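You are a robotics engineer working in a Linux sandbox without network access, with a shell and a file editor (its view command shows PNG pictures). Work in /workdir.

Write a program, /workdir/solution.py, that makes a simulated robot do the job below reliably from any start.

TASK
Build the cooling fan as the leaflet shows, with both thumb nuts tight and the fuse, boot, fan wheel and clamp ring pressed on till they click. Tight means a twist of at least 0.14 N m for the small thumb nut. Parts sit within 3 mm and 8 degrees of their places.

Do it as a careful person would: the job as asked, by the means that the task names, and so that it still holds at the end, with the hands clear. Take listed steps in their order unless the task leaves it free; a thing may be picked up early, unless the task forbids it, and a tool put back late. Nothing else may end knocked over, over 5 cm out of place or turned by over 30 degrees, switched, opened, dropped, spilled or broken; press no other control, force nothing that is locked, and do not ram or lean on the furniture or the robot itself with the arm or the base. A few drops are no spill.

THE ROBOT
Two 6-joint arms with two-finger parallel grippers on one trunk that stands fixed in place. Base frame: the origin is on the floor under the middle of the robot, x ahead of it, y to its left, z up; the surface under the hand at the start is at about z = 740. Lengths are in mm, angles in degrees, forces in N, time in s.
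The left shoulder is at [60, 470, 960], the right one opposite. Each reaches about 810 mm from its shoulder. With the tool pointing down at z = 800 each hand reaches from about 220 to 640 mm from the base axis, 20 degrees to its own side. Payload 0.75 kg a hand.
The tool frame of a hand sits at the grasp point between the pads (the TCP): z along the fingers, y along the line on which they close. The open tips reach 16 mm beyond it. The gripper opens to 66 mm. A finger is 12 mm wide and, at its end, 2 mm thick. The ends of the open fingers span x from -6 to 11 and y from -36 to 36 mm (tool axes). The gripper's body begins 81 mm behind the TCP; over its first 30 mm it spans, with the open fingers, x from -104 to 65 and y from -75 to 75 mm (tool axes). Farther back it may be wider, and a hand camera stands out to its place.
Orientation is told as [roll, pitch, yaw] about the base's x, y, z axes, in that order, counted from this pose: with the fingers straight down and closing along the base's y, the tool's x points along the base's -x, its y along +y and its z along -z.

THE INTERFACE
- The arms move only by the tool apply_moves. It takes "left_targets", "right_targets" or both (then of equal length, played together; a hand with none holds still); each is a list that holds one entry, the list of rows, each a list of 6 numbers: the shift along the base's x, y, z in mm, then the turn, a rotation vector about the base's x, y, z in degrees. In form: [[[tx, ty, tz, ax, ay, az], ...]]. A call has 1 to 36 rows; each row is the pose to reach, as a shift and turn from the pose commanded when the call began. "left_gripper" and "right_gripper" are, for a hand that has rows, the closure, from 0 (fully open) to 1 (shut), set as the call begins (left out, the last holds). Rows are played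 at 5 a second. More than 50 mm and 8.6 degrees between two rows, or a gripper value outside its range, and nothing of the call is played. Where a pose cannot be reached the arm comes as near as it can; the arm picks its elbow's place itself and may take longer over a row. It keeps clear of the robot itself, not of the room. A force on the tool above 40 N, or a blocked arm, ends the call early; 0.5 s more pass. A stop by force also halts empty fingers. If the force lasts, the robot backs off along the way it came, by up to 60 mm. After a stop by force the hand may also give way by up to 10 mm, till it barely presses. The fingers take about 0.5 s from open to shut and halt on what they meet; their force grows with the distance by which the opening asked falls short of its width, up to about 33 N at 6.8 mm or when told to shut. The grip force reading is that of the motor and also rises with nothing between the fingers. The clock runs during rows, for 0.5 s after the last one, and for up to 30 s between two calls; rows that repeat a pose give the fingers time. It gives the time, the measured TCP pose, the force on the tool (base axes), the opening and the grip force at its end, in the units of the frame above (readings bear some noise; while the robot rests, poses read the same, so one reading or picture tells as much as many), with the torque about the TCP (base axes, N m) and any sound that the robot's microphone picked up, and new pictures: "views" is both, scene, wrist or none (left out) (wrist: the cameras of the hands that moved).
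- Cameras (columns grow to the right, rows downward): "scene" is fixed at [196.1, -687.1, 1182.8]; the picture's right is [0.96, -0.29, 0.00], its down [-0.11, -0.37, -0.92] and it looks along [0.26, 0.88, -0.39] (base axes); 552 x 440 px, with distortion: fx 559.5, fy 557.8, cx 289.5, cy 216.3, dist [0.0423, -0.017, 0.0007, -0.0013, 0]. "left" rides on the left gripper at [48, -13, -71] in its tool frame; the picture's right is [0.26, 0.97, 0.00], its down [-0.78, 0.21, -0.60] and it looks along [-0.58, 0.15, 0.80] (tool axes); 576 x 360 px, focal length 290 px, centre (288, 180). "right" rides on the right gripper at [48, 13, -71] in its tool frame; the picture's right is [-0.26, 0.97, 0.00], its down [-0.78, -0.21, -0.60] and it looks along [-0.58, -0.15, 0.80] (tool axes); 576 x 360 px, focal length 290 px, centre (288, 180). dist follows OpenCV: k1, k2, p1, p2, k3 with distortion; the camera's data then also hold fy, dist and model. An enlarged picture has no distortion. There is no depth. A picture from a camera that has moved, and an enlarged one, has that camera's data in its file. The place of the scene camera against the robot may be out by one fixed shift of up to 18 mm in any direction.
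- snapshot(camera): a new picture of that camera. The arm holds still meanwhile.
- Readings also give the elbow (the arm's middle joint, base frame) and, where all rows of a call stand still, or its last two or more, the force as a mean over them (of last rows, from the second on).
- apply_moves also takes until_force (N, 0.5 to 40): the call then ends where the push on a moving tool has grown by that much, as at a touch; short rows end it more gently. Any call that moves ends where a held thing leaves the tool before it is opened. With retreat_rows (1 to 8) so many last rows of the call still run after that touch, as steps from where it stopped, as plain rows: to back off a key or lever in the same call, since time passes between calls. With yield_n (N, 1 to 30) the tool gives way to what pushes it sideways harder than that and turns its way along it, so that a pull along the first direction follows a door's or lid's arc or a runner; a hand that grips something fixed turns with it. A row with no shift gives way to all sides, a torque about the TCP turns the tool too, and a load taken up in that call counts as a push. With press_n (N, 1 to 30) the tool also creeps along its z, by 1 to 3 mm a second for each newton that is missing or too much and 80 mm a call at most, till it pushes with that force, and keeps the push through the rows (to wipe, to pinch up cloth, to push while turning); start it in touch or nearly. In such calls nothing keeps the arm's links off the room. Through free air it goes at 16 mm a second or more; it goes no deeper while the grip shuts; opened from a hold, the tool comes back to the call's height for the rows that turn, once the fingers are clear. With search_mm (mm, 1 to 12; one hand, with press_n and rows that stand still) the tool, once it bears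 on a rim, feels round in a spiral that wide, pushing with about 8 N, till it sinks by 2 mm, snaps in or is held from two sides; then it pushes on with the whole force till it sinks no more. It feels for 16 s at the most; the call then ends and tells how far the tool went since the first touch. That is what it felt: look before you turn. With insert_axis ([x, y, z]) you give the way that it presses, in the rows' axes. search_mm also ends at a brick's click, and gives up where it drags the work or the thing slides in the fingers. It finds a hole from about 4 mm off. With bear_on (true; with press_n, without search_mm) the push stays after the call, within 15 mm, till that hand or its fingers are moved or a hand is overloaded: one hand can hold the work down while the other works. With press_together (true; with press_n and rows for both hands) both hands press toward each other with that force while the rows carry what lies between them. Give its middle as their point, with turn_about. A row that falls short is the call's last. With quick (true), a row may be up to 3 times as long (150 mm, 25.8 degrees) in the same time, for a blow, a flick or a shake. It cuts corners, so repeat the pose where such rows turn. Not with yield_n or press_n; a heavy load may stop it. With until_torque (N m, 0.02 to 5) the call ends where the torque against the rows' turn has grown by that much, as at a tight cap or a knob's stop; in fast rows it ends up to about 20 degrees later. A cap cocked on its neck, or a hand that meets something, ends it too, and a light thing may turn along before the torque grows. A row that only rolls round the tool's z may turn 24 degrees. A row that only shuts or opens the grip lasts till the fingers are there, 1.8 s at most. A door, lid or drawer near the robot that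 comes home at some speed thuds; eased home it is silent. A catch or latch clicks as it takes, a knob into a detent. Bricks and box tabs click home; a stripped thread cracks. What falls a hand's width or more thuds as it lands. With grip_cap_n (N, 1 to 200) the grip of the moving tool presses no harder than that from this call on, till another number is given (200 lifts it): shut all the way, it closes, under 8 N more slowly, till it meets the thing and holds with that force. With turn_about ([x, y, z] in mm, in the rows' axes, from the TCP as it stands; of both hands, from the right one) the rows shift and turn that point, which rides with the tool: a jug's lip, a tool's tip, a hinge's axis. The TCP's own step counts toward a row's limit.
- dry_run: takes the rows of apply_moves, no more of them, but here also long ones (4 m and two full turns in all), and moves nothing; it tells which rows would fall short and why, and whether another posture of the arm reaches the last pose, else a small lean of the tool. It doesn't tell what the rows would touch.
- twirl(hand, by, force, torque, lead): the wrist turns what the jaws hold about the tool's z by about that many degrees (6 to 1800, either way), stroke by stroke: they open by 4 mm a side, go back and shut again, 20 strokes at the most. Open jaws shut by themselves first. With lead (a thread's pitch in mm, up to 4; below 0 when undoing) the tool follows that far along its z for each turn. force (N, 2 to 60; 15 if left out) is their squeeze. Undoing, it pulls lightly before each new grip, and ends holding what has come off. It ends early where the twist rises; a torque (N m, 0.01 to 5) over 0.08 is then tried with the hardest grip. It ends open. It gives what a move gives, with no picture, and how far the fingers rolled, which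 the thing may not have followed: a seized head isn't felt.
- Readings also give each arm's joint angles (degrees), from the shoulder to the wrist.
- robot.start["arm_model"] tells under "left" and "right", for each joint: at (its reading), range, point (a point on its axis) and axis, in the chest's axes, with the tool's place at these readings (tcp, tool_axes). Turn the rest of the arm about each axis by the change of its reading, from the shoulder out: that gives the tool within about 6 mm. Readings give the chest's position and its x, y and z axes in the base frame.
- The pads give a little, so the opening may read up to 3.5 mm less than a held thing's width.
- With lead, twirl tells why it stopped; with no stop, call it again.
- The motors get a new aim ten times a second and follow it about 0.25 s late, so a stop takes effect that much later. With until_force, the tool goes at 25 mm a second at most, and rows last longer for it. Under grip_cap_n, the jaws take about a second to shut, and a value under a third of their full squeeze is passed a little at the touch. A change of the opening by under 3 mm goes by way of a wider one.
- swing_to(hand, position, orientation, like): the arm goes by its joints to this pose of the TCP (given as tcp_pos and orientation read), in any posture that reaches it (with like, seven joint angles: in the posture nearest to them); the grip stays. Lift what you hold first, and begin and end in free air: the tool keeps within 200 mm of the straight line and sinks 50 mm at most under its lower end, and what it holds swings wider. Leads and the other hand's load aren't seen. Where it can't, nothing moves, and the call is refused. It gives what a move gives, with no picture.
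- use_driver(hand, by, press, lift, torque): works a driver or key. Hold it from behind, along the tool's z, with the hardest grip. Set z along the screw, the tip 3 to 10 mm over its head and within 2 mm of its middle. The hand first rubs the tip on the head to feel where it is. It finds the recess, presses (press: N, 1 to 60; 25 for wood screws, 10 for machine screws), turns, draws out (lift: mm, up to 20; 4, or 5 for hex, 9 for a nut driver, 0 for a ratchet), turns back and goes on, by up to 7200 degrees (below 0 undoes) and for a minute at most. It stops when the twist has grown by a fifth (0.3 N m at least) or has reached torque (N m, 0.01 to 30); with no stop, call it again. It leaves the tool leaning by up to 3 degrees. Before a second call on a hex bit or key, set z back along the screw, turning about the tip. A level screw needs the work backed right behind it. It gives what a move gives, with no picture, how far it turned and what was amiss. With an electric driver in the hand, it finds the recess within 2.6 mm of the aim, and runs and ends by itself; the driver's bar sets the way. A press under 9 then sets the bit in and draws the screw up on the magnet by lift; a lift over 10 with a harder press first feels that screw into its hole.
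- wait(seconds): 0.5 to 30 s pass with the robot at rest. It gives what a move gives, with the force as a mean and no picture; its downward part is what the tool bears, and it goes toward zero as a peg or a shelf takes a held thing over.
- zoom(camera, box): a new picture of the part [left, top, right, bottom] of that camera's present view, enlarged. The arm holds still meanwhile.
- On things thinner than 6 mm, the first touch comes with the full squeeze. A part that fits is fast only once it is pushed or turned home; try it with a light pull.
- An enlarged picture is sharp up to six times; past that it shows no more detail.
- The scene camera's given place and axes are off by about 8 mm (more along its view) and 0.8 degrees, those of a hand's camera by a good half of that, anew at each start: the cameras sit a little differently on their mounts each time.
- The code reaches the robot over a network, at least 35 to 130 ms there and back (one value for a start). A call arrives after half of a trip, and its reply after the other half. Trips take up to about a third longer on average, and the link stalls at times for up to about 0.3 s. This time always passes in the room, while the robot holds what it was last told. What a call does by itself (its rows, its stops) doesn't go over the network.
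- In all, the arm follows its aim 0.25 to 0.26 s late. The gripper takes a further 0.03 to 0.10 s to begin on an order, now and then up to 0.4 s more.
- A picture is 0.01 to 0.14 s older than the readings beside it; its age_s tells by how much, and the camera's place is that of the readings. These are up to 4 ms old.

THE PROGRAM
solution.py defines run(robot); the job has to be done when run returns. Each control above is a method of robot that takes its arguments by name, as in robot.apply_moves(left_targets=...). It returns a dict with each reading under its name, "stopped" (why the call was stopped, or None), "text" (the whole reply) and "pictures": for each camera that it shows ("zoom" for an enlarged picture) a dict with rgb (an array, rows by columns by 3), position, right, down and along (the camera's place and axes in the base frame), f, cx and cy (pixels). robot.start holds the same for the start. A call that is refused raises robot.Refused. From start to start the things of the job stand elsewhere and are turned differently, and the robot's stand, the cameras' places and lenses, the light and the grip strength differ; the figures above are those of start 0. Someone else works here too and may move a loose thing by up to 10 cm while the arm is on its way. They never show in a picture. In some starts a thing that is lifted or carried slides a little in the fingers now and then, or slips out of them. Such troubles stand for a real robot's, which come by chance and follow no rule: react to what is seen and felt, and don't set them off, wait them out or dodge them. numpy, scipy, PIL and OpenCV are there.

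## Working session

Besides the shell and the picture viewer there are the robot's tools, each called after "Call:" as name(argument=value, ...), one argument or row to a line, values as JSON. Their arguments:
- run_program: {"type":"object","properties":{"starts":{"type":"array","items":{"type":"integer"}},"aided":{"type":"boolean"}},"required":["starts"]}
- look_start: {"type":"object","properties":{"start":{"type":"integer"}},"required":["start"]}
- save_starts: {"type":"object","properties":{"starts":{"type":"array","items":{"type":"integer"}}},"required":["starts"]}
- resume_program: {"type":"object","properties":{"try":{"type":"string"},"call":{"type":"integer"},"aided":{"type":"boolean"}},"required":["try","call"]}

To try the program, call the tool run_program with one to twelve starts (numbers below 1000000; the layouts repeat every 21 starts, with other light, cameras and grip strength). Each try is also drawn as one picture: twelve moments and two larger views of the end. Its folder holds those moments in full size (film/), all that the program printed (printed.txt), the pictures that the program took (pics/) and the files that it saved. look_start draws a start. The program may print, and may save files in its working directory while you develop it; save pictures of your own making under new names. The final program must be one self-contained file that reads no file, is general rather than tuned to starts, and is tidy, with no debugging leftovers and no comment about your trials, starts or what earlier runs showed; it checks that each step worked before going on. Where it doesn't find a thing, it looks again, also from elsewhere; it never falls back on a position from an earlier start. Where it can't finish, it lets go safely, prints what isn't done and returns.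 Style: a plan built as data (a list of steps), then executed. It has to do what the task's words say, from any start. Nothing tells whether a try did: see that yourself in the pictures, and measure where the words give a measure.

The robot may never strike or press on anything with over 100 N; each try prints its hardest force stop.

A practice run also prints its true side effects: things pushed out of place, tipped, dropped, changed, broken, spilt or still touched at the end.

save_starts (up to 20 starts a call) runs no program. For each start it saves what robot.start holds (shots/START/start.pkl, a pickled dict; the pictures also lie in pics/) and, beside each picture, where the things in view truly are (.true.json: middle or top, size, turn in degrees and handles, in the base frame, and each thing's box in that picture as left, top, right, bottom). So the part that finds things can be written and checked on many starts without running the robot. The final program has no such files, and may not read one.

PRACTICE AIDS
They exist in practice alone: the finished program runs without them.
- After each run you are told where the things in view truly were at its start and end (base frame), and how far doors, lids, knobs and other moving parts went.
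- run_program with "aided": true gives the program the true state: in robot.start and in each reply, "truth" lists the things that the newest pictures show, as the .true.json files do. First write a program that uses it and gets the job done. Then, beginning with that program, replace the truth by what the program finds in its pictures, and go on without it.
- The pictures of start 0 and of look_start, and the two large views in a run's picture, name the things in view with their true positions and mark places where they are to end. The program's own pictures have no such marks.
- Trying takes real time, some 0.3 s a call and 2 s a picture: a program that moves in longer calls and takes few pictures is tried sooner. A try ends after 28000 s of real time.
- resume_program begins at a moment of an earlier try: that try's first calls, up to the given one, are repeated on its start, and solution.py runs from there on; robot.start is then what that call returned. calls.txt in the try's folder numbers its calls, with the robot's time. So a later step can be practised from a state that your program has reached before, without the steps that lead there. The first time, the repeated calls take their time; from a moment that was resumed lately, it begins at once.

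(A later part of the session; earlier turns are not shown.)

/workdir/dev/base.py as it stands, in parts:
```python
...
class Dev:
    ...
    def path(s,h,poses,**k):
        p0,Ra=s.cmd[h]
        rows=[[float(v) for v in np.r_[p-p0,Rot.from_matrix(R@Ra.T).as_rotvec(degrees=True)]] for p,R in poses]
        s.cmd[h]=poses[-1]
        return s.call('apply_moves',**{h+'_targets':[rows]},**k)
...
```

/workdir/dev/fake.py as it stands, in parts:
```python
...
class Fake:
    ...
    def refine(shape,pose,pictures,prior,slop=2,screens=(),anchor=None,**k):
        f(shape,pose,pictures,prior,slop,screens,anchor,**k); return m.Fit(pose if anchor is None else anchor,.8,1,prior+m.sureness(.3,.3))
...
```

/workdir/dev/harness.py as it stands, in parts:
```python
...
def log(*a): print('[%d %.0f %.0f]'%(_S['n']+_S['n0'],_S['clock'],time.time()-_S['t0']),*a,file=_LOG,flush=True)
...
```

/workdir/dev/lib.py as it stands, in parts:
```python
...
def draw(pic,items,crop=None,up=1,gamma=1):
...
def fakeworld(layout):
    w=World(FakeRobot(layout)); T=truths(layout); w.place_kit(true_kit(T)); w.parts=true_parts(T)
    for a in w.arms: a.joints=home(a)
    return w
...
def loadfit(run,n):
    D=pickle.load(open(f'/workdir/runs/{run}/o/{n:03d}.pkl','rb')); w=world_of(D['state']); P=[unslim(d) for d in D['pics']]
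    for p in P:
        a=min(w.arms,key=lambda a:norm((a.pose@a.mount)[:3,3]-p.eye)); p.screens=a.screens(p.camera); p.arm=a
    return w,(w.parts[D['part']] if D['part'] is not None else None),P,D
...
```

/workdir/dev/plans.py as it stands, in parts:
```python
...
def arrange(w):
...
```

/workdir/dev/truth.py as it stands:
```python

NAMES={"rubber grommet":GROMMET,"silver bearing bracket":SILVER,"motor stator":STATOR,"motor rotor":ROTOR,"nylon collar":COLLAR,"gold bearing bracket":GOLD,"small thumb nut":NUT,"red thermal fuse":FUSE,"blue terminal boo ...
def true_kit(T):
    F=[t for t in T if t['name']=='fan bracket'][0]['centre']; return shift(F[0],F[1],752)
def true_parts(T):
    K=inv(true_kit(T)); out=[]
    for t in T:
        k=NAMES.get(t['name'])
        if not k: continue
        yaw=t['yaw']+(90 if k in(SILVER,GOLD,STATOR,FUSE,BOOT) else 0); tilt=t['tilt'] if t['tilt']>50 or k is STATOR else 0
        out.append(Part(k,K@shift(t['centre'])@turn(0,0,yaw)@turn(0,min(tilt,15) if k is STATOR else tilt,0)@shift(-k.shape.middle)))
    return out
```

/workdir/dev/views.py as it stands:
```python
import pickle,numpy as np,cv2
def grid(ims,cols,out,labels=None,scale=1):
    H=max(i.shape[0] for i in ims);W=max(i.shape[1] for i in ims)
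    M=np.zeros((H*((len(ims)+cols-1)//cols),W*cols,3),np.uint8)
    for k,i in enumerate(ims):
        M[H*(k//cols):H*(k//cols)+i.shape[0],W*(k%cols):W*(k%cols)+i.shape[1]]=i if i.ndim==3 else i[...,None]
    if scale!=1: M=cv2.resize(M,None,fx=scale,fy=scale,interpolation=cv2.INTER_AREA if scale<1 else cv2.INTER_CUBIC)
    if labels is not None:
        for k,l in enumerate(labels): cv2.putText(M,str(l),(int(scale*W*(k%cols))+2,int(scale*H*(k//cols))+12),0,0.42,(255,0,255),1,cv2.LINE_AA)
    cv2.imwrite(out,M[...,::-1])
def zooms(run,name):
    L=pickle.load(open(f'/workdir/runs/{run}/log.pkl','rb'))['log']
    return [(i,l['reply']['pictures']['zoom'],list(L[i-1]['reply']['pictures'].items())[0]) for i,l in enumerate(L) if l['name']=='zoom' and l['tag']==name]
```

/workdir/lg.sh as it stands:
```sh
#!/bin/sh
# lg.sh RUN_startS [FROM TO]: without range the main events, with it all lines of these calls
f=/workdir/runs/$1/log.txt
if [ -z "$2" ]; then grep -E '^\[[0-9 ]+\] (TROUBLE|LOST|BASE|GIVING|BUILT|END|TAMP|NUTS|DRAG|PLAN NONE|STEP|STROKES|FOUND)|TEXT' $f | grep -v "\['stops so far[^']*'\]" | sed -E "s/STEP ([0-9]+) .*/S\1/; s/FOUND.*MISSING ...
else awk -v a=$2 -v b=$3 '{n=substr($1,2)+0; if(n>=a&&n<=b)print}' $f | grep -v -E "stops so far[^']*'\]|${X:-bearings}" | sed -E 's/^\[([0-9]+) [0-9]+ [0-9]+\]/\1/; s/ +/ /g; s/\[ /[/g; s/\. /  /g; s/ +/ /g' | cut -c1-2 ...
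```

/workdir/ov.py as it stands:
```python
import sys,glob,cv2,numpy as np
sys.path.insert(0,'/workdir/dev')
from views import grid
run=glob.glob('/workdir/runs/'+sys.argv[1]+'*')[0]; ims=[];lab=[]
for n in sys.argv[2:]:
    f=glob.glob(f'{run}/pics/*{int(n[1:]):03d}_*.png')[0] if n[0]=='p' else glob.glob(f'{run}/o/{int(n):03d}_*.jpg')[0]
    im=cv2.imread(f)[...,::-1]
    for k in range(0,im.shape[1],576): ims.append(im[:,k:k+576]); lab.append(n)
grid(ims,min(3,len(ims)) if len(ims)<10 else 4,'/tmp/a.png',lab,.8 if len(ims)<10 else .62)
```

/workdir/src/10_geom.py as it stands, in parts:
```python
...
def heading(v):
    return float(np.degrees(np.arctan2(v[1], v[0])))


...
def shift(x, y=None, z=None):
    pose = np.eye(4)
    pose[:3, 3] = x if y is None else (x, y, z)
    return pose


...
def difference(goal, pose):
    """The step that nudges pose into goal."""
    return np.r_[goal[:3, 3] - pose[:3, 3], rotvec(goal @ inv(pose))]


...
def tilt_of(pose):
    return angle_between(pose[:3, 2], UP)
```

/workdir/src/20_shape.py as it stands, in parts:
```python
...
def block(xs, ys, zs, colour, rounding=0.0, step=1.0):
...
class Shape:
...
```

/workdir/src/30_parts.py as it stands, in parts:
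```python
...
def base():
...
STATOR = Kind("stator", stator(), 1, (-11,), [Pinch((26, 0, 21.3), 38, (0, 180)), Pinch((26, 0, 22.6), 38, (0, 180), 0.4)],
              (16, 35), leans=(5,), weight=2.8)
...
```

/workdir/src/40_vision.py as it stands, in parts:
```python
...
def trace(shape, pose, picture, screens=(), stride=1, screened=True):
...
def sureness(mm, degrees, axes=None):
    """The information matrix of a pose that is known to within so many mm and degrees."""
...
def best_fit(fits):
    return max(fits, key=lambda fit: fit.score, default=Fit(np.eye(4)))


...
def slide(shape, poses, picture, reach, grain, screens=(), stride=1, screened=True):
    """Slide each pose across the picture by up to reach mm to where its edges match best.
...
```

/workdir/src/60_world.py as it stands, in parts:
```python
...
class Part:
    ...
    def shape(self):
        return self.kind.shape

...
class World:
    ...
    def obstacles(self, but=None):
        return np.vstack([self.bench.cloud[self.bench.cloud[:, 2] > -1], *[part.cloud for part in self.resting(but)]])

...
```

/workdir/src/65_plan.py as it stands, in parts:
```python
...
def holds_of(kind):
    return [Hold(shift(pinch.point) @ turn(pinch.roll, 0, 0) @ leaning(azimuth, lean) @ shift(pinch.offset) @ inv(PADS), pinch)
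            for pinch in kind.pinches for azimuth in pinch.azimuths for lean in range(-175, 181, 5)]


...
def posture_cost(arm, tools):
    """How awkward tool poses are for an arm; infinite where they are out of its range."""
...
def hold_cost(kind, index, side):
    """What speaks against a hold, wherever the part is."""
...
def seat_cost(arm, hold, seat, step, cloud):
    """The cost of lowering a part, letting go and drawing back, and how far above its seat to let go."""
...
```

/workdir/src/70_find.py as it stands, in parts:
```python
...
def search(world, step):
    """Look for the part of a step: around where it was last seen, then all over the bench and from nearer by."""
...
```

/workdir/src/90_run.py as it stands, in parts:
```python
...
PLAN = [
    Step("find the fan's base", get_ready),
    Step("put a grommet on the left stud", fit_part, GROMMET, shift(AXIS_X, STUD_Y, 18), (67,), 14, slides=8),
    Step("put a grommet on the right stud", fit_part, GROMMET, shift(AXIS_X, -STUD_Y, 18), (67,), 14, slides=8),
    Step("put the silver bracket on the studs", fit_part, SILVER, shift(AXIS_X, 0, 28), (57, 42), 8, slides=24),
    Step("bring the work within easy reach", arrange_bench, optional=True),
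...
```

```bash
cd /workdir; sed -n '/^class Fit/,$p' src/40_vision.py; grep -n "SEEN" src/40_vision.py | head -3; python ov.py 036_start1 148 149 150 p$(python - <<'EOF'
import sys; sys.path.insert(0,'/workdir/dev')
import glob,os
d='/workdir/runs/036_start1'; C=[int(l.split()[0]) for l in open(d+'/calls.txt') if l.split()[-1] in('zoom','snapshot')]
F=sorted((f for f in glob.glob(d+'/pics/*.png') if int(os.path.basename(f).split('_')[0])>0),key=lambda f:int(os.path.basename(f).split('_')[0]))
print(int(os.path.basename(F[C.index(1274)-len(C)]).split('_')[0]))
EOF
) 174; grep "PLAN fuse" runs/036_start1/log.txt | tail -2
```

```text
class Fit:
    """A fitted pose: score is the share of the visible edges that were found, share that of the edges in view."""
    pose: np.ndarray
    score: float = 0.0
    share: float = 0.0
    information: np.ndarray = None
    grown: float = 0.0


def best_fit(fits):
    return max(fits, key=lambda fit: fit.score, default=Fit(np.eye(4)))


def loosened(information, mm, degrees):
    return np.linalg.inv(np.linalg.inv(information) + np.linalg.inv(sureness(mm, degrees)))


def fused(first, second):
    information = first.information + second.information
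    step = np.linalg.solve(information, second.information @ difference(second.pose, first.pose))
    return replace(first, pose=nudged(first.pose, step), information=information)


def refine(shape, pose, pictures, prior, slop=2.0, screens=(), anchor=None, stride=1, size_doubt=1e-4):
    """Pull the model onto the edges within about slop mm; prior tells how well anchor is known.

    In each picture the thing may seem larger or smaller than it is, by about the share size_doubt.
    """
    anchor = pose if anchor is None else anchor
    fit, grown = Fit(pose, information=prior), np.zeros(len(pictures))
    for blur in (slop, max(slop / 3, 0.25), 0.12):
        views = []
        for picture, which in zip(pictures, np.eye(len(pictures))):
            drawn = trace(shape, pose, picture, screens, stride)
            if len(drawn.points) >= 6:
                scale = picture.scale(apply(pose, drawn.points.mean(0)))
                outward = drawn.pixels - picture.project(apply(pose, shape.middle))
                drawn.pixels = drawn.pixels + outward * (grown @ which)
                views.append((picture, drawn, scale, np.outer((outward * drawn.normals).sum(1), which),
                              *edges_near(picture, drawn, int(np.clip(2 * blur * scale, 4, 48)))))
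        if not views:
            return Fit(pose, information=prior)
        for ease in (0.8, 0.6, 0.45, 0.33, 0.25):
            information = block_diag(prior, np.eye(len(grown)) / size_doubt ** 2)
            pull = np.r_[prior @ difference(anchor, pose), -grown / size_doubt ** 2]
            found = total = 1e-9
            for picture, drawn, scale, growth, where, strength in views:
                moved, rates = pixel_rates(picture, pose, drawn)
                rates, noise = np.c_[rates, growth], np.hypot(0.6, 0.1 * scale)
                misses = where - (moved + growth @ grown)[:, None]
                odds = strength ** 2 * np.exp(-0.5 * misses ** 2 / (noise ** 2 + (blur * ease * scale) ** 2))
                worth = np.minimum(drawn.spans / 6, 1) * np.where(drawn.contour, 1, 0.5)
                weights = worth * odds.sum(1) / (odds.sum(1) + 0.15) / noise ** 2
                information += (rates.T * weights) @ rates
                pull += (rates.T * weights) @ ((odds * misses).sum(1) / (odds.sum(1) + 1e-9))
                found += worth @ (strength * np.exp(-0.5 * (misses / np.hypot(1.0, 0.25 * scale)) ** 2)).max(1)
                total += worth.sum()
            step = np.linalg.solve(information, pull)
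            pose, grown = nudged(pose, step[:6]), grown + step[6:]
        fit = Fit(pose, found / max(total, 2.0), max(view[1].share for view in views),
                  np.linalg.inv(np.linalg.inv(information)[:6, :6]), grown[np.argmax(abs(grown))])
    return fit


def slide(shape, poses, picture, reach, grain, screens=(), stride=1, screened=True):
    """Slide each pose across the picture by up to reach mm to where its edges match best.

    The match is made at about grain mm a pixel. Gives (match, pose) pairs, the best first.
    """
    results = []
    scale = picture.scale(poses[0][:3, 3])
    shrink = 2 ** (max(0, round(2 * np.log2(scale * grain))) / 2)
    layers = picture.edge_field(shrink)
    margin = int(reach * scale / shrink) + 2
    for pose in poses:
        drawn = trace(shape, pose, picture, screens, stride, screened)
        near = picture.holds(drawn.pixels, -margin * shrink)
        if near.sum() < 6:
            continue
        cells = ((drawn.pixels[near] + 0.5) / shrink).astype(int)
        low, high = cells.min(0), cells.max(0) + 1
        angle = 2 * np.arctan2(drawn.normals[near, 1], drawn.normals[near, 0])
        worth = (drawn.spans * np.where(drawn.contour, 1, 0.6))[near]
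        stamp = np.zeros((*(high - low)[::-1], 4), np.float32)
        np.add.at(stamp, tuple((cells - low).T[::-1]),
                  np.c_[np.cos(angle), np.sin(angle), np.cos(2 * angle), np.sin(2 * angle)] * worth[:, None] / worth.sum())
        window = cv2.warpAffine(layers, np.c_[np.eye(2), margin - low], tuple(map(int, high - low + 2 * margin)),
                                flags=cv2.INTER_NEAREST)
        _, match, _, best = cv2.minMaxLoc(cv2.matchTemplate(window, stamp, cv2.TM_CCORR))
        step = (np.array(best) - margin) * shrink / picture.scale(apply(pose, drawn.points[near].mean(0)))
        results.append((match, shift(picture.camera[:3, :2] @ step) @ pose))
    return sorted(results, key=lambda result: -result[0])


[1216 1420 1732] PLAN fuse [-114.   43.    9.] T0 left (0, 0, 14) az -15 lean 45 -> [24. 11. 64.] T0 az -44 lean 45 [-41.  60.  44.  -8.  32.   5.] 0.0 0.9s
[1235 1443 1751] PLAN fuse [-113.   43.   42.] T2 left (0, 0, 14) az 169 lean 48 -> [24. 11. 64.] T0 az -41 lean 46 [-42.  60.  45.  -1.  30.  -2.] 0.0 0.3sTraceback (most recent call last):
  File "/workdir/ov.py", line 6, in <module>
    f=glob.glob(f'{run}/pics/*{int(n[1:]):03d}_*.png')[0] if n[0]=='p' else glob.glob(f'{run}/o/{int(n):03d}_*.jpg')[0]
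                                                                            ~~~~~~~~~~~~~~~~~~~~~~~~~~~~~~~~~~~~~~~~^^^
IndexError: list index out of range
```

View /tmp/a.png

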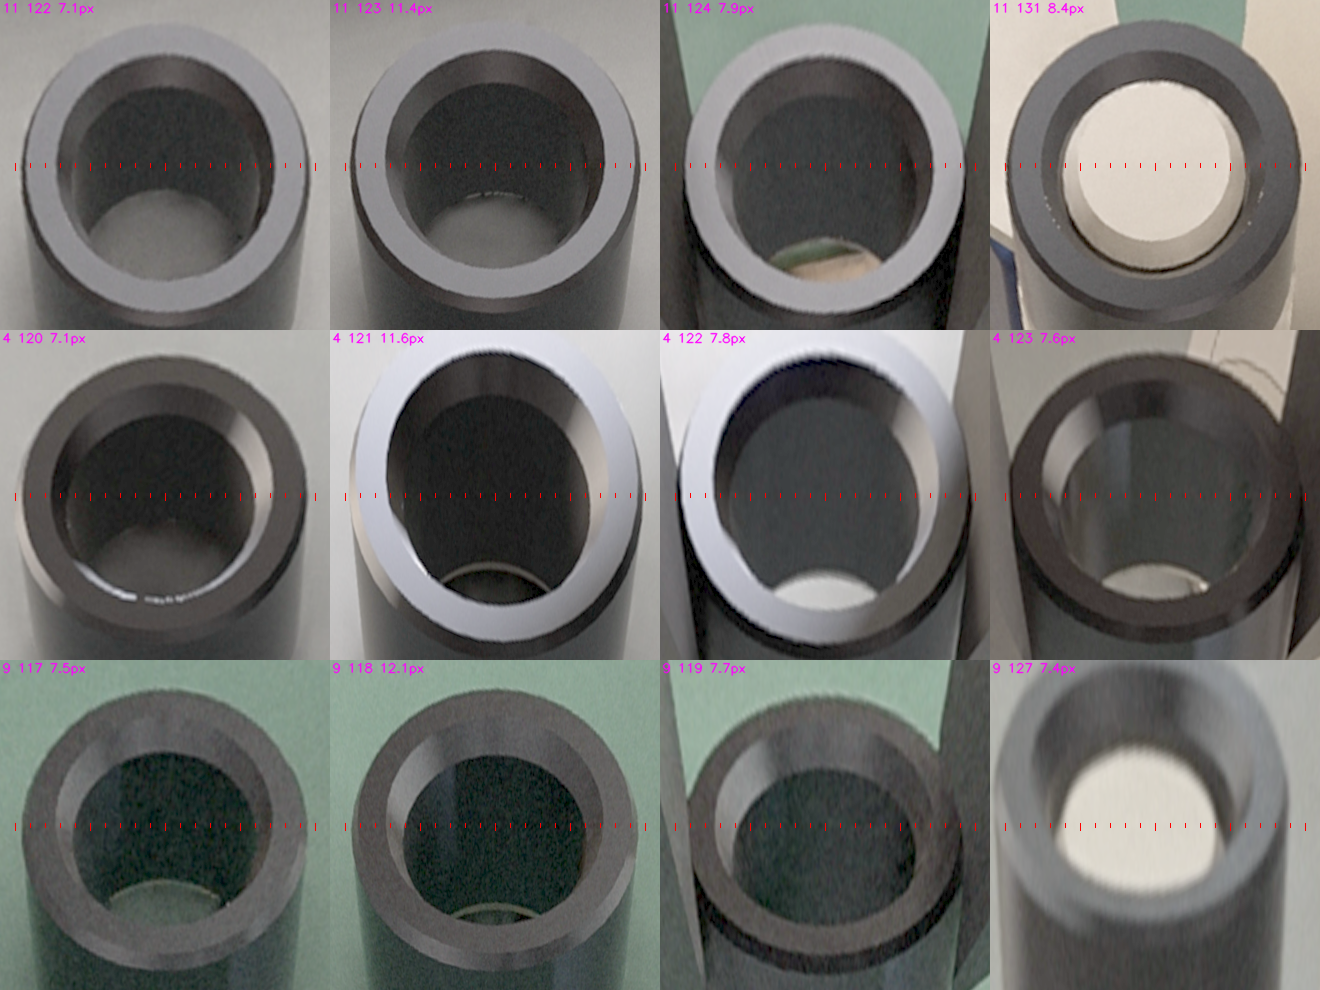

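```bash
cd /workdir; sed -i "s|run=glob.glob('/workdir/runs/'+sys.argv\[1\]+'\*')\[0\]|run=sorted(glob.glob('/workdir/runs/'+sys.argv[1]+'*'))[0]|" ov.py; cat > ov.py <<'EOF'
import sys,glob,cv2,os,numpy as np
sys.path.insert(0,'/workdir/dev')
from views import grid
run=sorted(glob.glob('/workdir/runs/'+sys.argv[1]+'*'))[0]; ims=[];lab=[]
def bycall(c):
    C=[int(l.split()[0]) for l in open(run+'/calls.txt') if l.split()[-1] in('zoom','snapshot')]
    F=sorted((f for f in glob.glob(run+'/pics/*.png') if int(os.path.basename(f).split('_')[0])>0),key=lambda f:int(os.path.basename(f).split('_')[0]))
    return F[C.index(c)-len(C)]
for n in sys.argv[2:]:
    f=glob.glob(f'{run}/pics/*{int(n[1:]):03d}_*.png')[0] if n[0]=='p' else bycall(int(n[1:])) if n[0]=='c' else glob.glob(f'{run}/o/{int(n):03d}_*.jpg')[0]
    im=cv2.imread(f)[...,::-1]
    for k in range(0,im.shape[1],576): ims.append(im[:,k:k+576]); lab.append(n)
grid(ims,min(3,len(ims)) if len(ims)<10 else 4,'/tmp/a.png',lab,.8 if len(ims)<10 else .62)
EOF
python ov.py 036_start1 c1274 149 150 174 151
```

```text
(no output)
```

View /tmp/a.png

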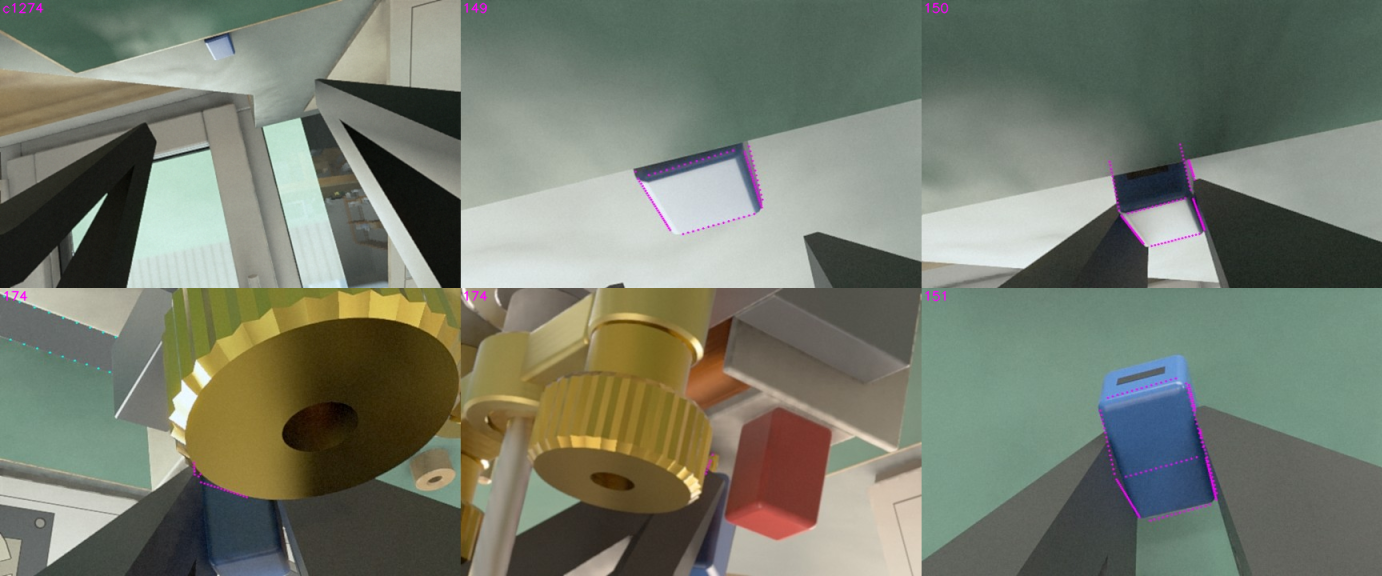

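```bash
cd /workdir; grep -n "SEEN =" src/*.py; cat runs/03[456]_*/log.txt | grep " refit " | sed -E 's/.* refit o[0-9]+ (.*) sc ([0-9.]+) sh ([0-9.]+) gr (-?[0-9.]+).*/\1,\2,\3,\4/' | python -c "
import sys,numpy as np,collections
D=collections.defaultdict(list)
for l in sys.stdin:
    k,*v=l.strip().split(','); v=list(map(float,v))
    if v[0]>0: D[k].append(v)
np.set_printoptions(precision=2,suppress=True)
for k,v in D.items():
    v=np.array(v); print('%-15s %3d'%(k,len(v)),'sc',np.percentile(v[:,0],[0,10,50]),'sh',np.percentile(v[:,1],[0,5,50]),'gr',np.percentile(v[:,2],[0,10,50,90,100]))
"; cat dev/plans.py
```

```text
src/70_find.py:72:SEEN, CLEARLY_SEEN = 0.42, 0.6
grommet          98 sc [0.6  0.72 0.81] sh [0.79 0.85 0.91] gr [-7.8  -1.72 -0.    3.12  8.9 ]
silver bracket   48 sc [0.54 0.62 0.7 ] sh [0.69 0.84 0.97] gr [-2.3  -1.3  -0.1   1.42  6.1 ]
stator           94 sc [0.2  0.28 0.71] sh [0.63 0.69 0.84] gr [-10.    -2.27  -0.6    1.6    7.1 ]
rotor            40 sc [0.64 0.68 0.72] sh [0.23 0.49 0.88] gr [-5.3  -3.61 -0.6   0.95  2.8 ]
collar           42 sc [0.17 0.39 0.76] sh [0.71 0.75 0.91] gr [-8.6  -0.68  2.35  4.48  6.4 ]
gold bracket     47 sc [0.61 0.66 0.7 ] sh [0.42 0.48 0.97] gr [-5.4  -1.38 -0.4   0.94  3.7 ]
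thumb nut       184 sc [0.29 0.64 0.7 ] sh [0.41 0.94 1.  ] gr [-14.2   -3.97  -0.1    1.4    9.6 ]
fuse             65 sc [0.54 0.71 0.84] sh [0.42 0.68 0.98] gr [-6.6 -2.1 -0.1  1.7  6.9]
boot             73 sc [0.34 0.6  0.79] sh [0.11 0.58 0.98] gr [-5.6  -1.58  0.    1.48  4.7 ]
fan wheel        24 sc [0.42 0.57 0.65] sh [0.02 0.49 0.84] gr [-1.2  -0.77  0.5   1.67  2.9 ]
clamp ring       37 sc [0.58 0.62 0.74] sh [0.62 0.74 0.89] gr [-7.   -3.54 -0.1   2.52  7.4 ]
import sys,time
from lib import *
def arrange(w):
    s=''
    for _ in range(8):
        arm,way=plan_drag(w)
        for p in w.resting():
            if is_behind(p,w.base) or arm and is_under(p,shift(way)@w.base):
                m=plan_move(w,p,None); s+='(%s %s)'%(p.kind.name[:4],m.arm.name[0]+'%d'%(180.5-tilt_of(m.start@m.hold.pose)) if m else 'NOWAY')
                if m: p.pose=m.end; break
        else:
            if not arm: return s
            w.place_base(shift(way)@w.base); s+='drag%s%d,%d'%(arm.name[0],*way[:2])
    return s+'LOOP'
if __name__=='__main__':
  for L in map(int,sys.argv[1:]):
    w=fakeworld(L); out=[]
    for st in PLAN:
        if st.action is arrange_bench: out.append(arrange(w))
        if not st.gates: continue
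        p=[p for p in w.parts if p.kind is st.kind and not p.fitted][0]; t=time.time(); s=st.kind.name[:4]+':'
        try:
            for _ in range(4):
                m=plan_move(w,p,st)
                if not m: raise Trouble('')
                p.pose=m.end; s+='%s%d>%d'%(m.arm.name[0].upper(),180.5-tilt_of(m.start@m.hold.pose),180.5-tilt_of(m.end@m.hold.pose))
                i=p.kind.pinches.index(m.hold.pinch); s+='p%d'%i if i else ''
                if m.is_last: s+='v%d'%m.let_go if m.let_go else ''; break
        except Trouble: s+='NOWAY'
        p.pose=w.base@st.seat; p.fitted=True; out.append(s+('(%ds)'%(time.time()-t) if time.time()-t>4 else ''))
    print(L,*out,flush=True)
```

```bash
cd /workdir/dev; export OMP_NUM_THREADS=1; cat > capseat.py <<'EOF'
import sys
from lib import *
from plans import arrange
for L in map(int,sys.argv[1:]):
    w=fakeworld(L); out=[]
    for st in PLAN:
        if st.action is arrange_bench: out.append(arrange(w))
        if not st.gates: continue
        p=[p for p in w.parts if p.kind is st.kind and not p.fitted][0]
        if st.kind.slotted:
            kind=st.kind; cloud=w.obstacles(p); best={}
            H=holds_of(kind)
            for arm in w.arms:
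                for tw in kind.twins:
                    pose=w.base@st.seat@tw
                    T=np.array([pose@h.pose for h in H])
                    c=np.maximum(posture_cost(arm,T),posture_cost(arm,shift(0,0,22)@T))
                    c[~((T[:,2,2]<-.25)&(abs(T[:,2,1])<.25))]=np.inf
                    for i in np.argsort(c):
                        if np.isinf(c[i]): break
                        key=(arm.name[0],int(round(heading(T[i][:3,2])/45)*45))
                        if c[i]>best.get(key,(99,))[0]: continue
                        x=c[i]+hold_cost(kind,int(i),arm.side)
                        if x>best.get(key,(99,))[0]: continue
                        e,z=seat_cost(arm,H[i],pose,st,cloud); x+=e
                        if x<best.get(key,(99,))[0]: best[key]=(x,kind.pinches.index(H[i].pinch),180.5-tilt_of(T[i]),z)
            out.append('| '+kind.name+' '+' '.join('%s%d:%.0f(p%d l%d v%d)'%(*k,*v) for k,v in sorted(best.items(),key=lambda e:e[1][0])))
        p.pose=w.base@st.seat; p.fitted=True
    print(L,*out,flush=True)
EOF
(python capseat.py 0 1 9 20 2 3 4 > /tmp/c1.txt &  python capseat.py 5 7 14 8 16 18 19 > /tmp/c2.txt; wait); cat /tmp/c1.txt /tmp/c2.txt
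```

```text
0 (boot l35) | fuse l0:0(p0 l15 v0) l-90:0(p0 l15 v0) l-45:2(p2 l10 v0) l45:5(p2 l20 v0) l180:6(p0 l0 v0) l90:6(p0 l0 v0) | boot l0:0(p0 l20 v0) l-90:0(p0 l20 v0) l-45:4(p3 l15 v0)
1 dragr-25,-21 | fuse r90:3(p0 l35 v0) r0:3(p1 l30 v0) r45:4(p3 l25 v0) l-45:9(p3 l40 v0) | boot r0:1(p0 l25 v0) r90:1(p0 l35 v0) r45:2(p2 l25 v0)
9 dragr-25,-21 | fuse r90:3(p0 l35 v0) r0:3(p1 l30 v0) r45:4(p3 l25 v0) l-45:9(p3 l40 v0) | boot r0:1(p0 l25 v0) r90:1(p0 l35 v0) r45:2(p2 l25 v0)
20 dragr-29,-14 | fuse r90:3(p0 l35 v0) r0:4(p1 l30 v0) r45:4(p3 l25 v0) l-45:7(p3 l40 v0) | boot r0:1(p0 l25 v0) r90:1(p0 l35 v0) r45:2(p2 l25 v0)
2 (gold r15)dragl-39,20 | fuse l-45:8(p3 l40 v0) | boot r45:5(p3 l35 v0)
3 (coll l30) | fuse l0:0(p0 l15 v0) l-90:1(p0 l25 v0) l-45:2(p2 l15 v0) l45:8(p3 l25 v0) | boot l0:0(p0 l20 v0) l-90:1(p0 l30 v0) l-45:4(p3 l20 v0)
4  | fuse l0:1(p0 l20 v0) l-90:1(p0 l25 v0) l-45:2(p2 l20 v0) | boot l0:1(p0 l25 v0) l-90:1(p0 l30 v0) l-45:4(p3 l25 v0) r45:6(p3 l40 v0) r90:6(p0 l55 v0)
5 dragr-26,-25(thum r40) | fuse l-45:4(p3 l35 v0) l-90:5(p0 l50 v0) r90:7(p1 l45 v0) r45:11(p3 l30 v0) | boot r45:2(p2 l30 v0) r90:3(p0 l45 v0) r0:15(p1 l35 v4)
7 dragl-29,15 | fuse l-45:2(p2 l30 v0) l-90:2(p0 l45 v0) l0:5(p1 l30 v0) | boot r45:5(p3 l35 v0) l-90:6(p0 l40 v0) r90:6(p0 l55 v0) l-45:8(p3 l25 v0) l0:18(p1 l35 v4)
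14 dragr-26,-25 | fuse l-45:4(p3 l35 v0) l-90:5(p0 l50 v0) r90:7(p1 l45 v0) r45:11(p3 l30 v0) | boot r45:2(p2 l30 v0) r90:3(p0 l45 v0) r0:15(p1 l35 v4)
8  | fuse l-90:2(p0 l40 v0) l-45:2(p2 l30 v0) l0:5(p1 l30 v0) r90:6(p1 l45 v0) r45:11(p3 l30 v0) | boot r45:2(p2 l30 v0) r90:3(p0 l45 v0) l-90:4(p0 l40 v0) l-45:6(p3 l25 v0) r0:17(p1 l35 v4) l0:18(p1 l35 v4)
16 (boot l35) | fuse l0:1(p0 l25 v0) l-90:2(p0 l35 v0) l-45:2(p2 l20 v0) | boot l0:1(p0 l25 v0) l-90:3(p0 l35 v0) l-45:4(p3 l25 v0)
18 (gold l25)(boot l15)dragl-27,18 | fuse l0:1(p0 l25 v0) l-45:2(p2 l25 v0) l-90:3(p0 l40 v0) | boot l0:2(p0 l25 v0) l-45:4(p3 l25 v0) l-90:5(p0 l40 v0)
19 (thum l45)dragl-16,13 | fuse l0:1(p0 l25 v0) l-90:2(p0 l35 v0) l-45:2(p2 l25 v0) | boot l-90:3(p0 l35 v0) l0:3(p1 l30 v0) l-45:4(p3 l25 v0) r45:17(p3 l45 v4)
```

```bash
cd /workdir; X='bearings|travel' ./lg.sh 036_start1 1388 1398 | cut -c1-100; X='bearings|travel' ./lg.sh 036_start1 1464 1476 | cut -c1-100;  X='bearings|travel' ./lg.sh 036_start1 1249 1259 | cut -c1-100; for r in 034_start4 035_start9 036_start11; do grep -E "PLAN (fuse|boot)|snap" runs/$r/log.txt | grep -B1 snap | grep PLAN | sed -E 's/.*(left|right) (\([^)]*\)).*(az -?[0-9]+ lean [0-9]+).*/\1 \2 \3/'; grep -B3 -A1 snap runs/$r/log.txt | grep -E "edge|wiggle|snap" | head -10| sed -E 's/^\[[0-9 ]+\]//; s/ +/ /g' | cut -c1-80; done
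```

```text
1388 edge [24.7 -10.8 77.5] [0.7 -0.6 0.1] p0 F [1 0 2] 14.1
1389 edge [22.1 -11 74.4] [0.7 0.1 0.2] p0 F [-2 -2 2] 14.1
1390 edge [22.3 -11.5 71.5] [0.5 0.1 0.2] p0 F [-3 -2 0] 14.1
1391 edge [23.8 -11 71.4] [0.7 -0.3 0.2] p0 F [-4 -3 4] 14.1
1392 edge [23.7 -11.1 69.2] [0.7 -0.2 -0.2] p0 F [-9 -7 5] 14.1
1393 edge [25.6 -10 68.8] [0.8 -0.4 -0.2] p0 F [-9 -6 4] 13.8
1394 edge [24 -10.8 67.4] [0.6 0 0.3] p0 F [-3 -2 4] 10.5
1395 edge [24.2 -10.6 67.3] [0.7 0 0.2] p0 F [-8 -7 9] 10.5
1396 edge [24.4 -10.6 67 ] [0.8 -0.1 0.2] p0 F [1 0 13] 10.5
1397 wiggle [24.2 -10.6 67.9] p3 F [-4 -4 -3] 10.5
1398 wiggle [24.3 -10.3 67.1] p6 F [4 4 6] 10.5
1464 edge [24.7 -11 76.4] [1.2 0.5 0.2] p0 F [-9 -7 1] 14.4
1465 edge [24.2 -10.7 73.5] [1.1 0.7 0.7] p0 F [-8 -6 0] 14.4
1466 edge [24.8 -11.1 71.1] [0.7 0.7 0.4] p0 F [-12 -10 3] 14.4
1467 edge [24.9 -10.9 70.9] [0.7 0.5 0.4] p0 F [0 -1 4] 14.4
1468 edge [24.9 -11.1 69 ] [0.9 0.6 0.3] p0 F [3 2 8] 14.4
1469 edge [24.8 -11 68.9] [0.9 0.7 0.4] p0 F [-1 -1 8] 14.4
1470 edge [25.1 -10.9 68.7] [1.1 0.5 0.8] p0 F [-1 -1 11] 14.4
1471 edge [25.1 -10.9 68.5] [0.6 0.2 0.6] p2 F [2 1 12] 14.4
1472 edge [25.1 -10.8 68.6] [0.2 -0 0.3] p5 F [-4 -4 14] 14.4
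1473 edge [22.6 -13.2 59.6] [-0.4 0.8 -0 ] p8 F [7 4 15] 10.5
1249 edge [22.8 11.5 71.9] [-1.4 0.5 -1.3] p0 F [-3 3 1] 14.1
1250 edge [23.3 11 72.3] [-1.5 0.4 -1.2] p0 F [0 0 2] 14.1
1251 edge [23.8 11.2 69.9] [-1.5 0.5 -1.2] p0 F [-11 10 2] 14.1
1252 edge [24.4 10.3 69.6] [-1.7 0.2 -1.3] p0 F [-2 2 4] 14.1
1253 edge [24.5 10.4 69.2] [-1.8 0.2 -0.9] p0 F [-1 0 6] 14.1
1254 edge [23.6 11.4 67.3] [-1 0.3 -1.3] p2 F [-1 1 7] 14.1
1255 edge [23.6 11.2 66.6] [-1.5 0.4 -1.1] p0 F [-6 6 8] 14.1
1256 edge [24.7 10.1 66.6] [-1.8 -0.2 -1.1] p0 F [0 -1 7] 14.1
1257 TEXT apply_moves ['heard: snap']
1257 wiggle [24.3 10.2 63.5] p3 F [5 -6 9] 14.1
left (0, 0, 11.5) az 0 lean 23
left (0, 0, 11.5) az -92 lean 28
 edge [25.7 11.4 68.4] [-0.6 -0.3 -0.2] p0 F [-8 7 6] 10.2
 edge [25.5 11.4 67.1] [-0.4 -0.4 -0.3] p0 F [-8 8 7] 10.2
 edge [25.6 11.3 66.8] [-0.4 -0.4 -0.3] p0 F [-5 4 9] 10.2
 TEXT apply_moves ['heard: snap']
 edge [25.8 11.2 64.1] [-0.4 -0.7 -0.5] p0 F [-4 3 7] 10.2
 edge [ 26.7 -10.7 67.7] [-0.2 0.2 0.2] p0 F [-7 6 -1] 10.4
 edge [ 26.9 -10.8 67.6] [-0.3 0.3 0.2] p2 F [ 2 -1 5] 10.4
 edge [ 26.7 -11.2 65.9] [-0.7 0.7 0. ] p5 F [0 1 7] 10.4
 TEXT apply_moves ['heard: snap']
 edge [ 27. -10.8 64.9] [-0.4 0.5 0. ] p0 F [-4 3 4] 10.4
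left (0, 0, 11.5) az -40 lean 36
right (0, 0, 11.5) az 46 lean 32
 TEXT apply_moves ['heard: snap']
 edge [ 8. 32.4 64.1] [2.1 1.8 0.7] p0 F [-3 2 10] 14.0
 edge [10. 9.2 67.7] [ 1.7 -1.6 -0.2] p0 F [-6 -5 8] 14.3
 edge [ 9.9 9.4 67.6] [ 1.6 -1.7 -0.1] p0 F [-5 -5 8] 14.3
 edge [ 9.8 9.3 67.5] [ 1.6 -1.7 -0. ] p0 F [ 0 -2 7] 14.3
 TEXT apply_moves ['heard: snap']
 edge [ 9.6 9.3 65.2] [ 1.8 -1.3 -0. ] p2 F [2 0 8] 14.3
 edge [-28.8 18.8 98.3] [-0.5 -0.2 0.1] p0 F [2 1 3] 18.9
 TEXT apply_moves ['heard: snap']
 edge [-28.8 17.4 90.2] [-1. 0.1 -0.5] p0 F [-7 -7 2] 18.9
left (0, 0, 11.5) az -89 lean 36
right (0, 0, 11.5) az 47 lean 34
 edge [26.5 10.6 68.6] [-0.2 -0.1 0.2] p0 F [-12 9 7] 10.1
 edge [26.5 10.6 68.2] [-0.2 -0.1 0.2] p0 F [-7 5 8] 10.1
 edge [26.9 10.4 66.4] [-0.2 -0.3 0.1] p0 F [-8 8 9] 10.1
 TEXT apply_moves ['heard: snap']
 edge [26.5 10.6 64.4] [-0.2 -0.1 0.1] p0 F [-7 6 8] 10.1
 edge [ 26.9 -10.9 67.5] [-0.6 -0.2 -0.3] p0 F [0 0 8] 14.4
 edge [ 26.7 -11. 67.5] [-0.4 0.2 -0.2] p0 F [-7 -6 7] 14.4
 edge [ 26.8 -11. 67. ] [-0.4 0.2 -0.2] p0 F [-5 -5 9] 14.4
 TEXT apply_moves ['heard: snap']
 wiggle [ 26.6 -11. 63.9] p3 F [6 5 0] 14.0
```

```bash
cd /workdir; ./lg.sh 036_start1 1336 1340 | cut -c1-200; python ov.py 036_start1 157 164 173
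```

```text
1336 travel right [15 19 96 52 85 -120.] True
1338 refit o157 boot sc 0.89 sh 1.00 gr 1.5 [-207.6 -54.4 233.1] tilt 85 [-20.2 53.4] yaw -156.9 moved [5.2 -3.6 0.5 0.1 -1.7 1.4] TRUE d[2 -2 1.] T87 z[225 241.]
1338 slot True [0 0 0.]
1339 travel right [8 -25 118 0 70 0.] True
1340 CHECKPOINT 14
1340 PLAN boot [-216 -43 234.] T85 left (0, 0, 14) az -114 lean 106 -> [-120 40 0.] T0 az -2 lean 48 [-63 54 73 61 48 72.] 25 1.0s
```

View /tmp/a.png

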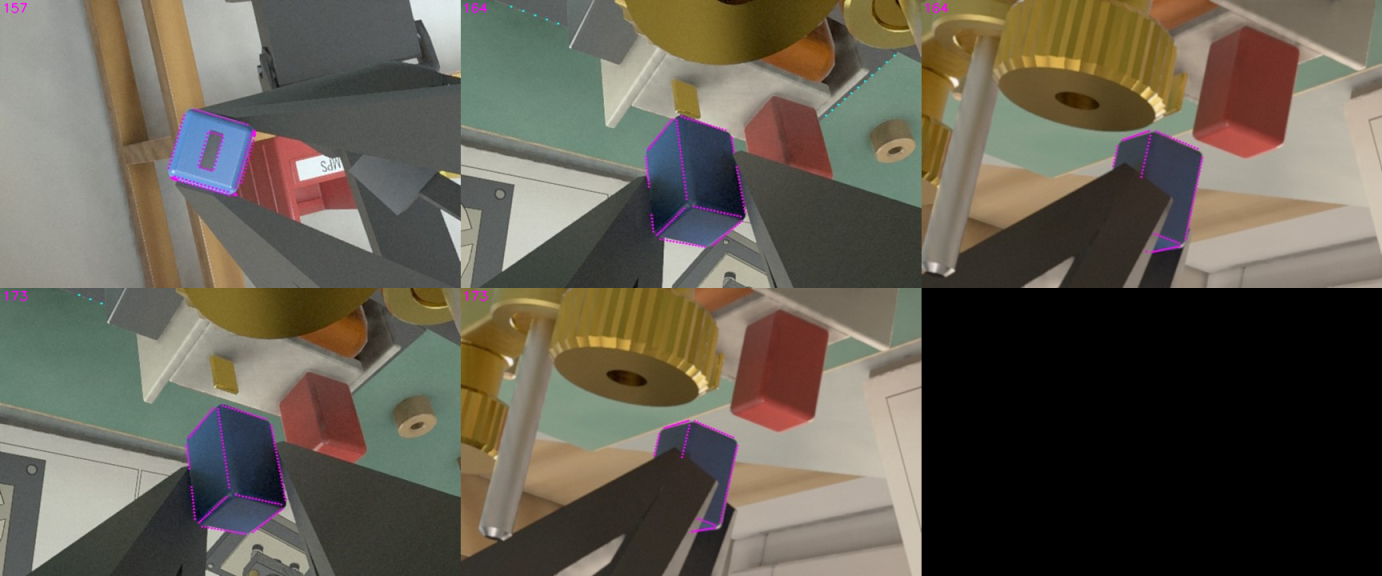

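```bash
cd /workdir/dev; export OMP_NUM_THREADS=1; cat > tab1.py <<'EOF'
from lib import *
import re
TAB=Shape(block((-.4,.4),(-2.4,2.4),(0,7),"brass",step=.4))
ims=[];lab=[]
for run in ('036_start1','036_start11','035_start9','034_start4'):
    for l in open(f'/workdir/runs/{run}/log.txt'):
        m=re.search(r'refit o(\d+) (fuse|boot) .*? \[(.*?)\] tilt',l)
        if not m: continue
        v=np.array(m[3].split(),float)
        if not(72<v[2]<100 and abs(v[0])<40): continue
        w,part,P,D=loadfit(run,int(m[1])); seat=w.base@shift(26,11 if m[2]=='fuse' else -11,64)
        scr=[(p.shape,p.pose) for p in w.parts if p.kind is not STATOR]
        f=best_fit(refine(TAB,s,P,sureness((1.5,1.5,.5),.2),1.5,scr,seat) for s in [seat]+[q for _,q in slide(TAB,[seat],P[0],3,.4,scr)])
        print(run,m[1],m[2],'%.2f'%f.score,difference(f.pose,seat)[:3],[round(trace(TAB,seat,p,scr).share,2) for p in P])
        ims.append(draw(P[0],[(TAB,seat,(255,0,255)),(TAB,f.pose,(0,255,255))],(200,200),2)); lab.append(m[1])
grid(ims,6,'/tmp/a.png',lab,1)
EOF
python tab1.py
```

```text
036_start1 131 fuse 0.71 [-0.    0.31  0.1 ] [np.float64(0.01), np.float64(0.72)]
036_start1 132 fuse 0.74 [0.08 0.21 0.02] [np.float64(0.0), np.float64(1.0)]
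036_start1 138 fuse 0.00 [0. 0. 0.] [np.float64(0.0)]
036_start1 144 fuse 0.73 [-0.05  0.2   0.14] [np.float64(0.55), np.float64(0.95)]
036_start1 145 fuse 0.69 [-0.01  0.22  0.05] [np.float64(0.0), np.float64(1.0)]
036_start1 163 boot 0.68 [-0.01 -0.05  0.08] [np.float64(0.87), np.float64(0.47)]
036_start1 164 boot 0.65 [-0.02  0.06  0.1 ] [np.float64(1.0), np.float64(1.0)]
036_start1 166 boot 0.65 [ 0.09  0.01 -0.08] [np.float64(1.0), np.float64(1.0)]
036_start1 172 boot 0.65 [ 0.04 -0.03 -0.02] [np.float64(0.57), np.float64(0.32)]
036_start1 173 boot 0.62 [ 0.02 -0.01 -0.03] [np.float64(1.0), np.float64(1.0)]
036_start1 175 boot 0.60 [-0.02 -0.02  0.09] [np.float64(0.69), np.float64(1.0)]
036_start11 098 fuse 0.78 [-0.16  0.11 -0.13] [np.float64(0.68), np.float64(0.55)]
036_start11 099 fuse 0.84 [ 0.74  0.15 -0.26] [np.float64(0.0), np.float64(1.0)]
036_start11 111 boot 0.72 [-0.03  0.07 -0.05] [np.float64(1.0), np.float64(0.45)]
036_start11 112 boot 0.71 [-0.09  0.12  0.08] [np.float64(1.0), np.float64(0.74)]
035_start9 098 fuse 0.61 [-1.48 -2.08 -3.23] [np.float64(1.0), np.float64(0.78)]
035_start9 099 fuse 0.48 [-1.43 -2.01 -2.38] [np.float64(1.0), np.float64(1.0)]
035_start9 106 boot 0.76 [0.35 0.58 0.03] [np.float64(1.0), np.float64(0.54)]
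035_start9 107 boot 0.65 [ 0.91  0.29 -0.06] [np.float64(0.47), np.float64(0.77)]
034_start4 101 fuse 0.66 [ 0.16  1.56 -0.65] [np.float64(0.58), np.float64(1.0)]
034_start4 102 fuse 0.77 [-0.07  0.22 -0.3 ] [np.float64(1.0), np.float64(1.0)]
034_start4 109 boot 0.73 [0.77 0.22 0.06] [np.float64(0.77), np.float64(1.0)]
034_start4 110 boot 0.68 [-0.35  0.02  0.47] [np.float64(0.33), np.float64(1.0)]
```

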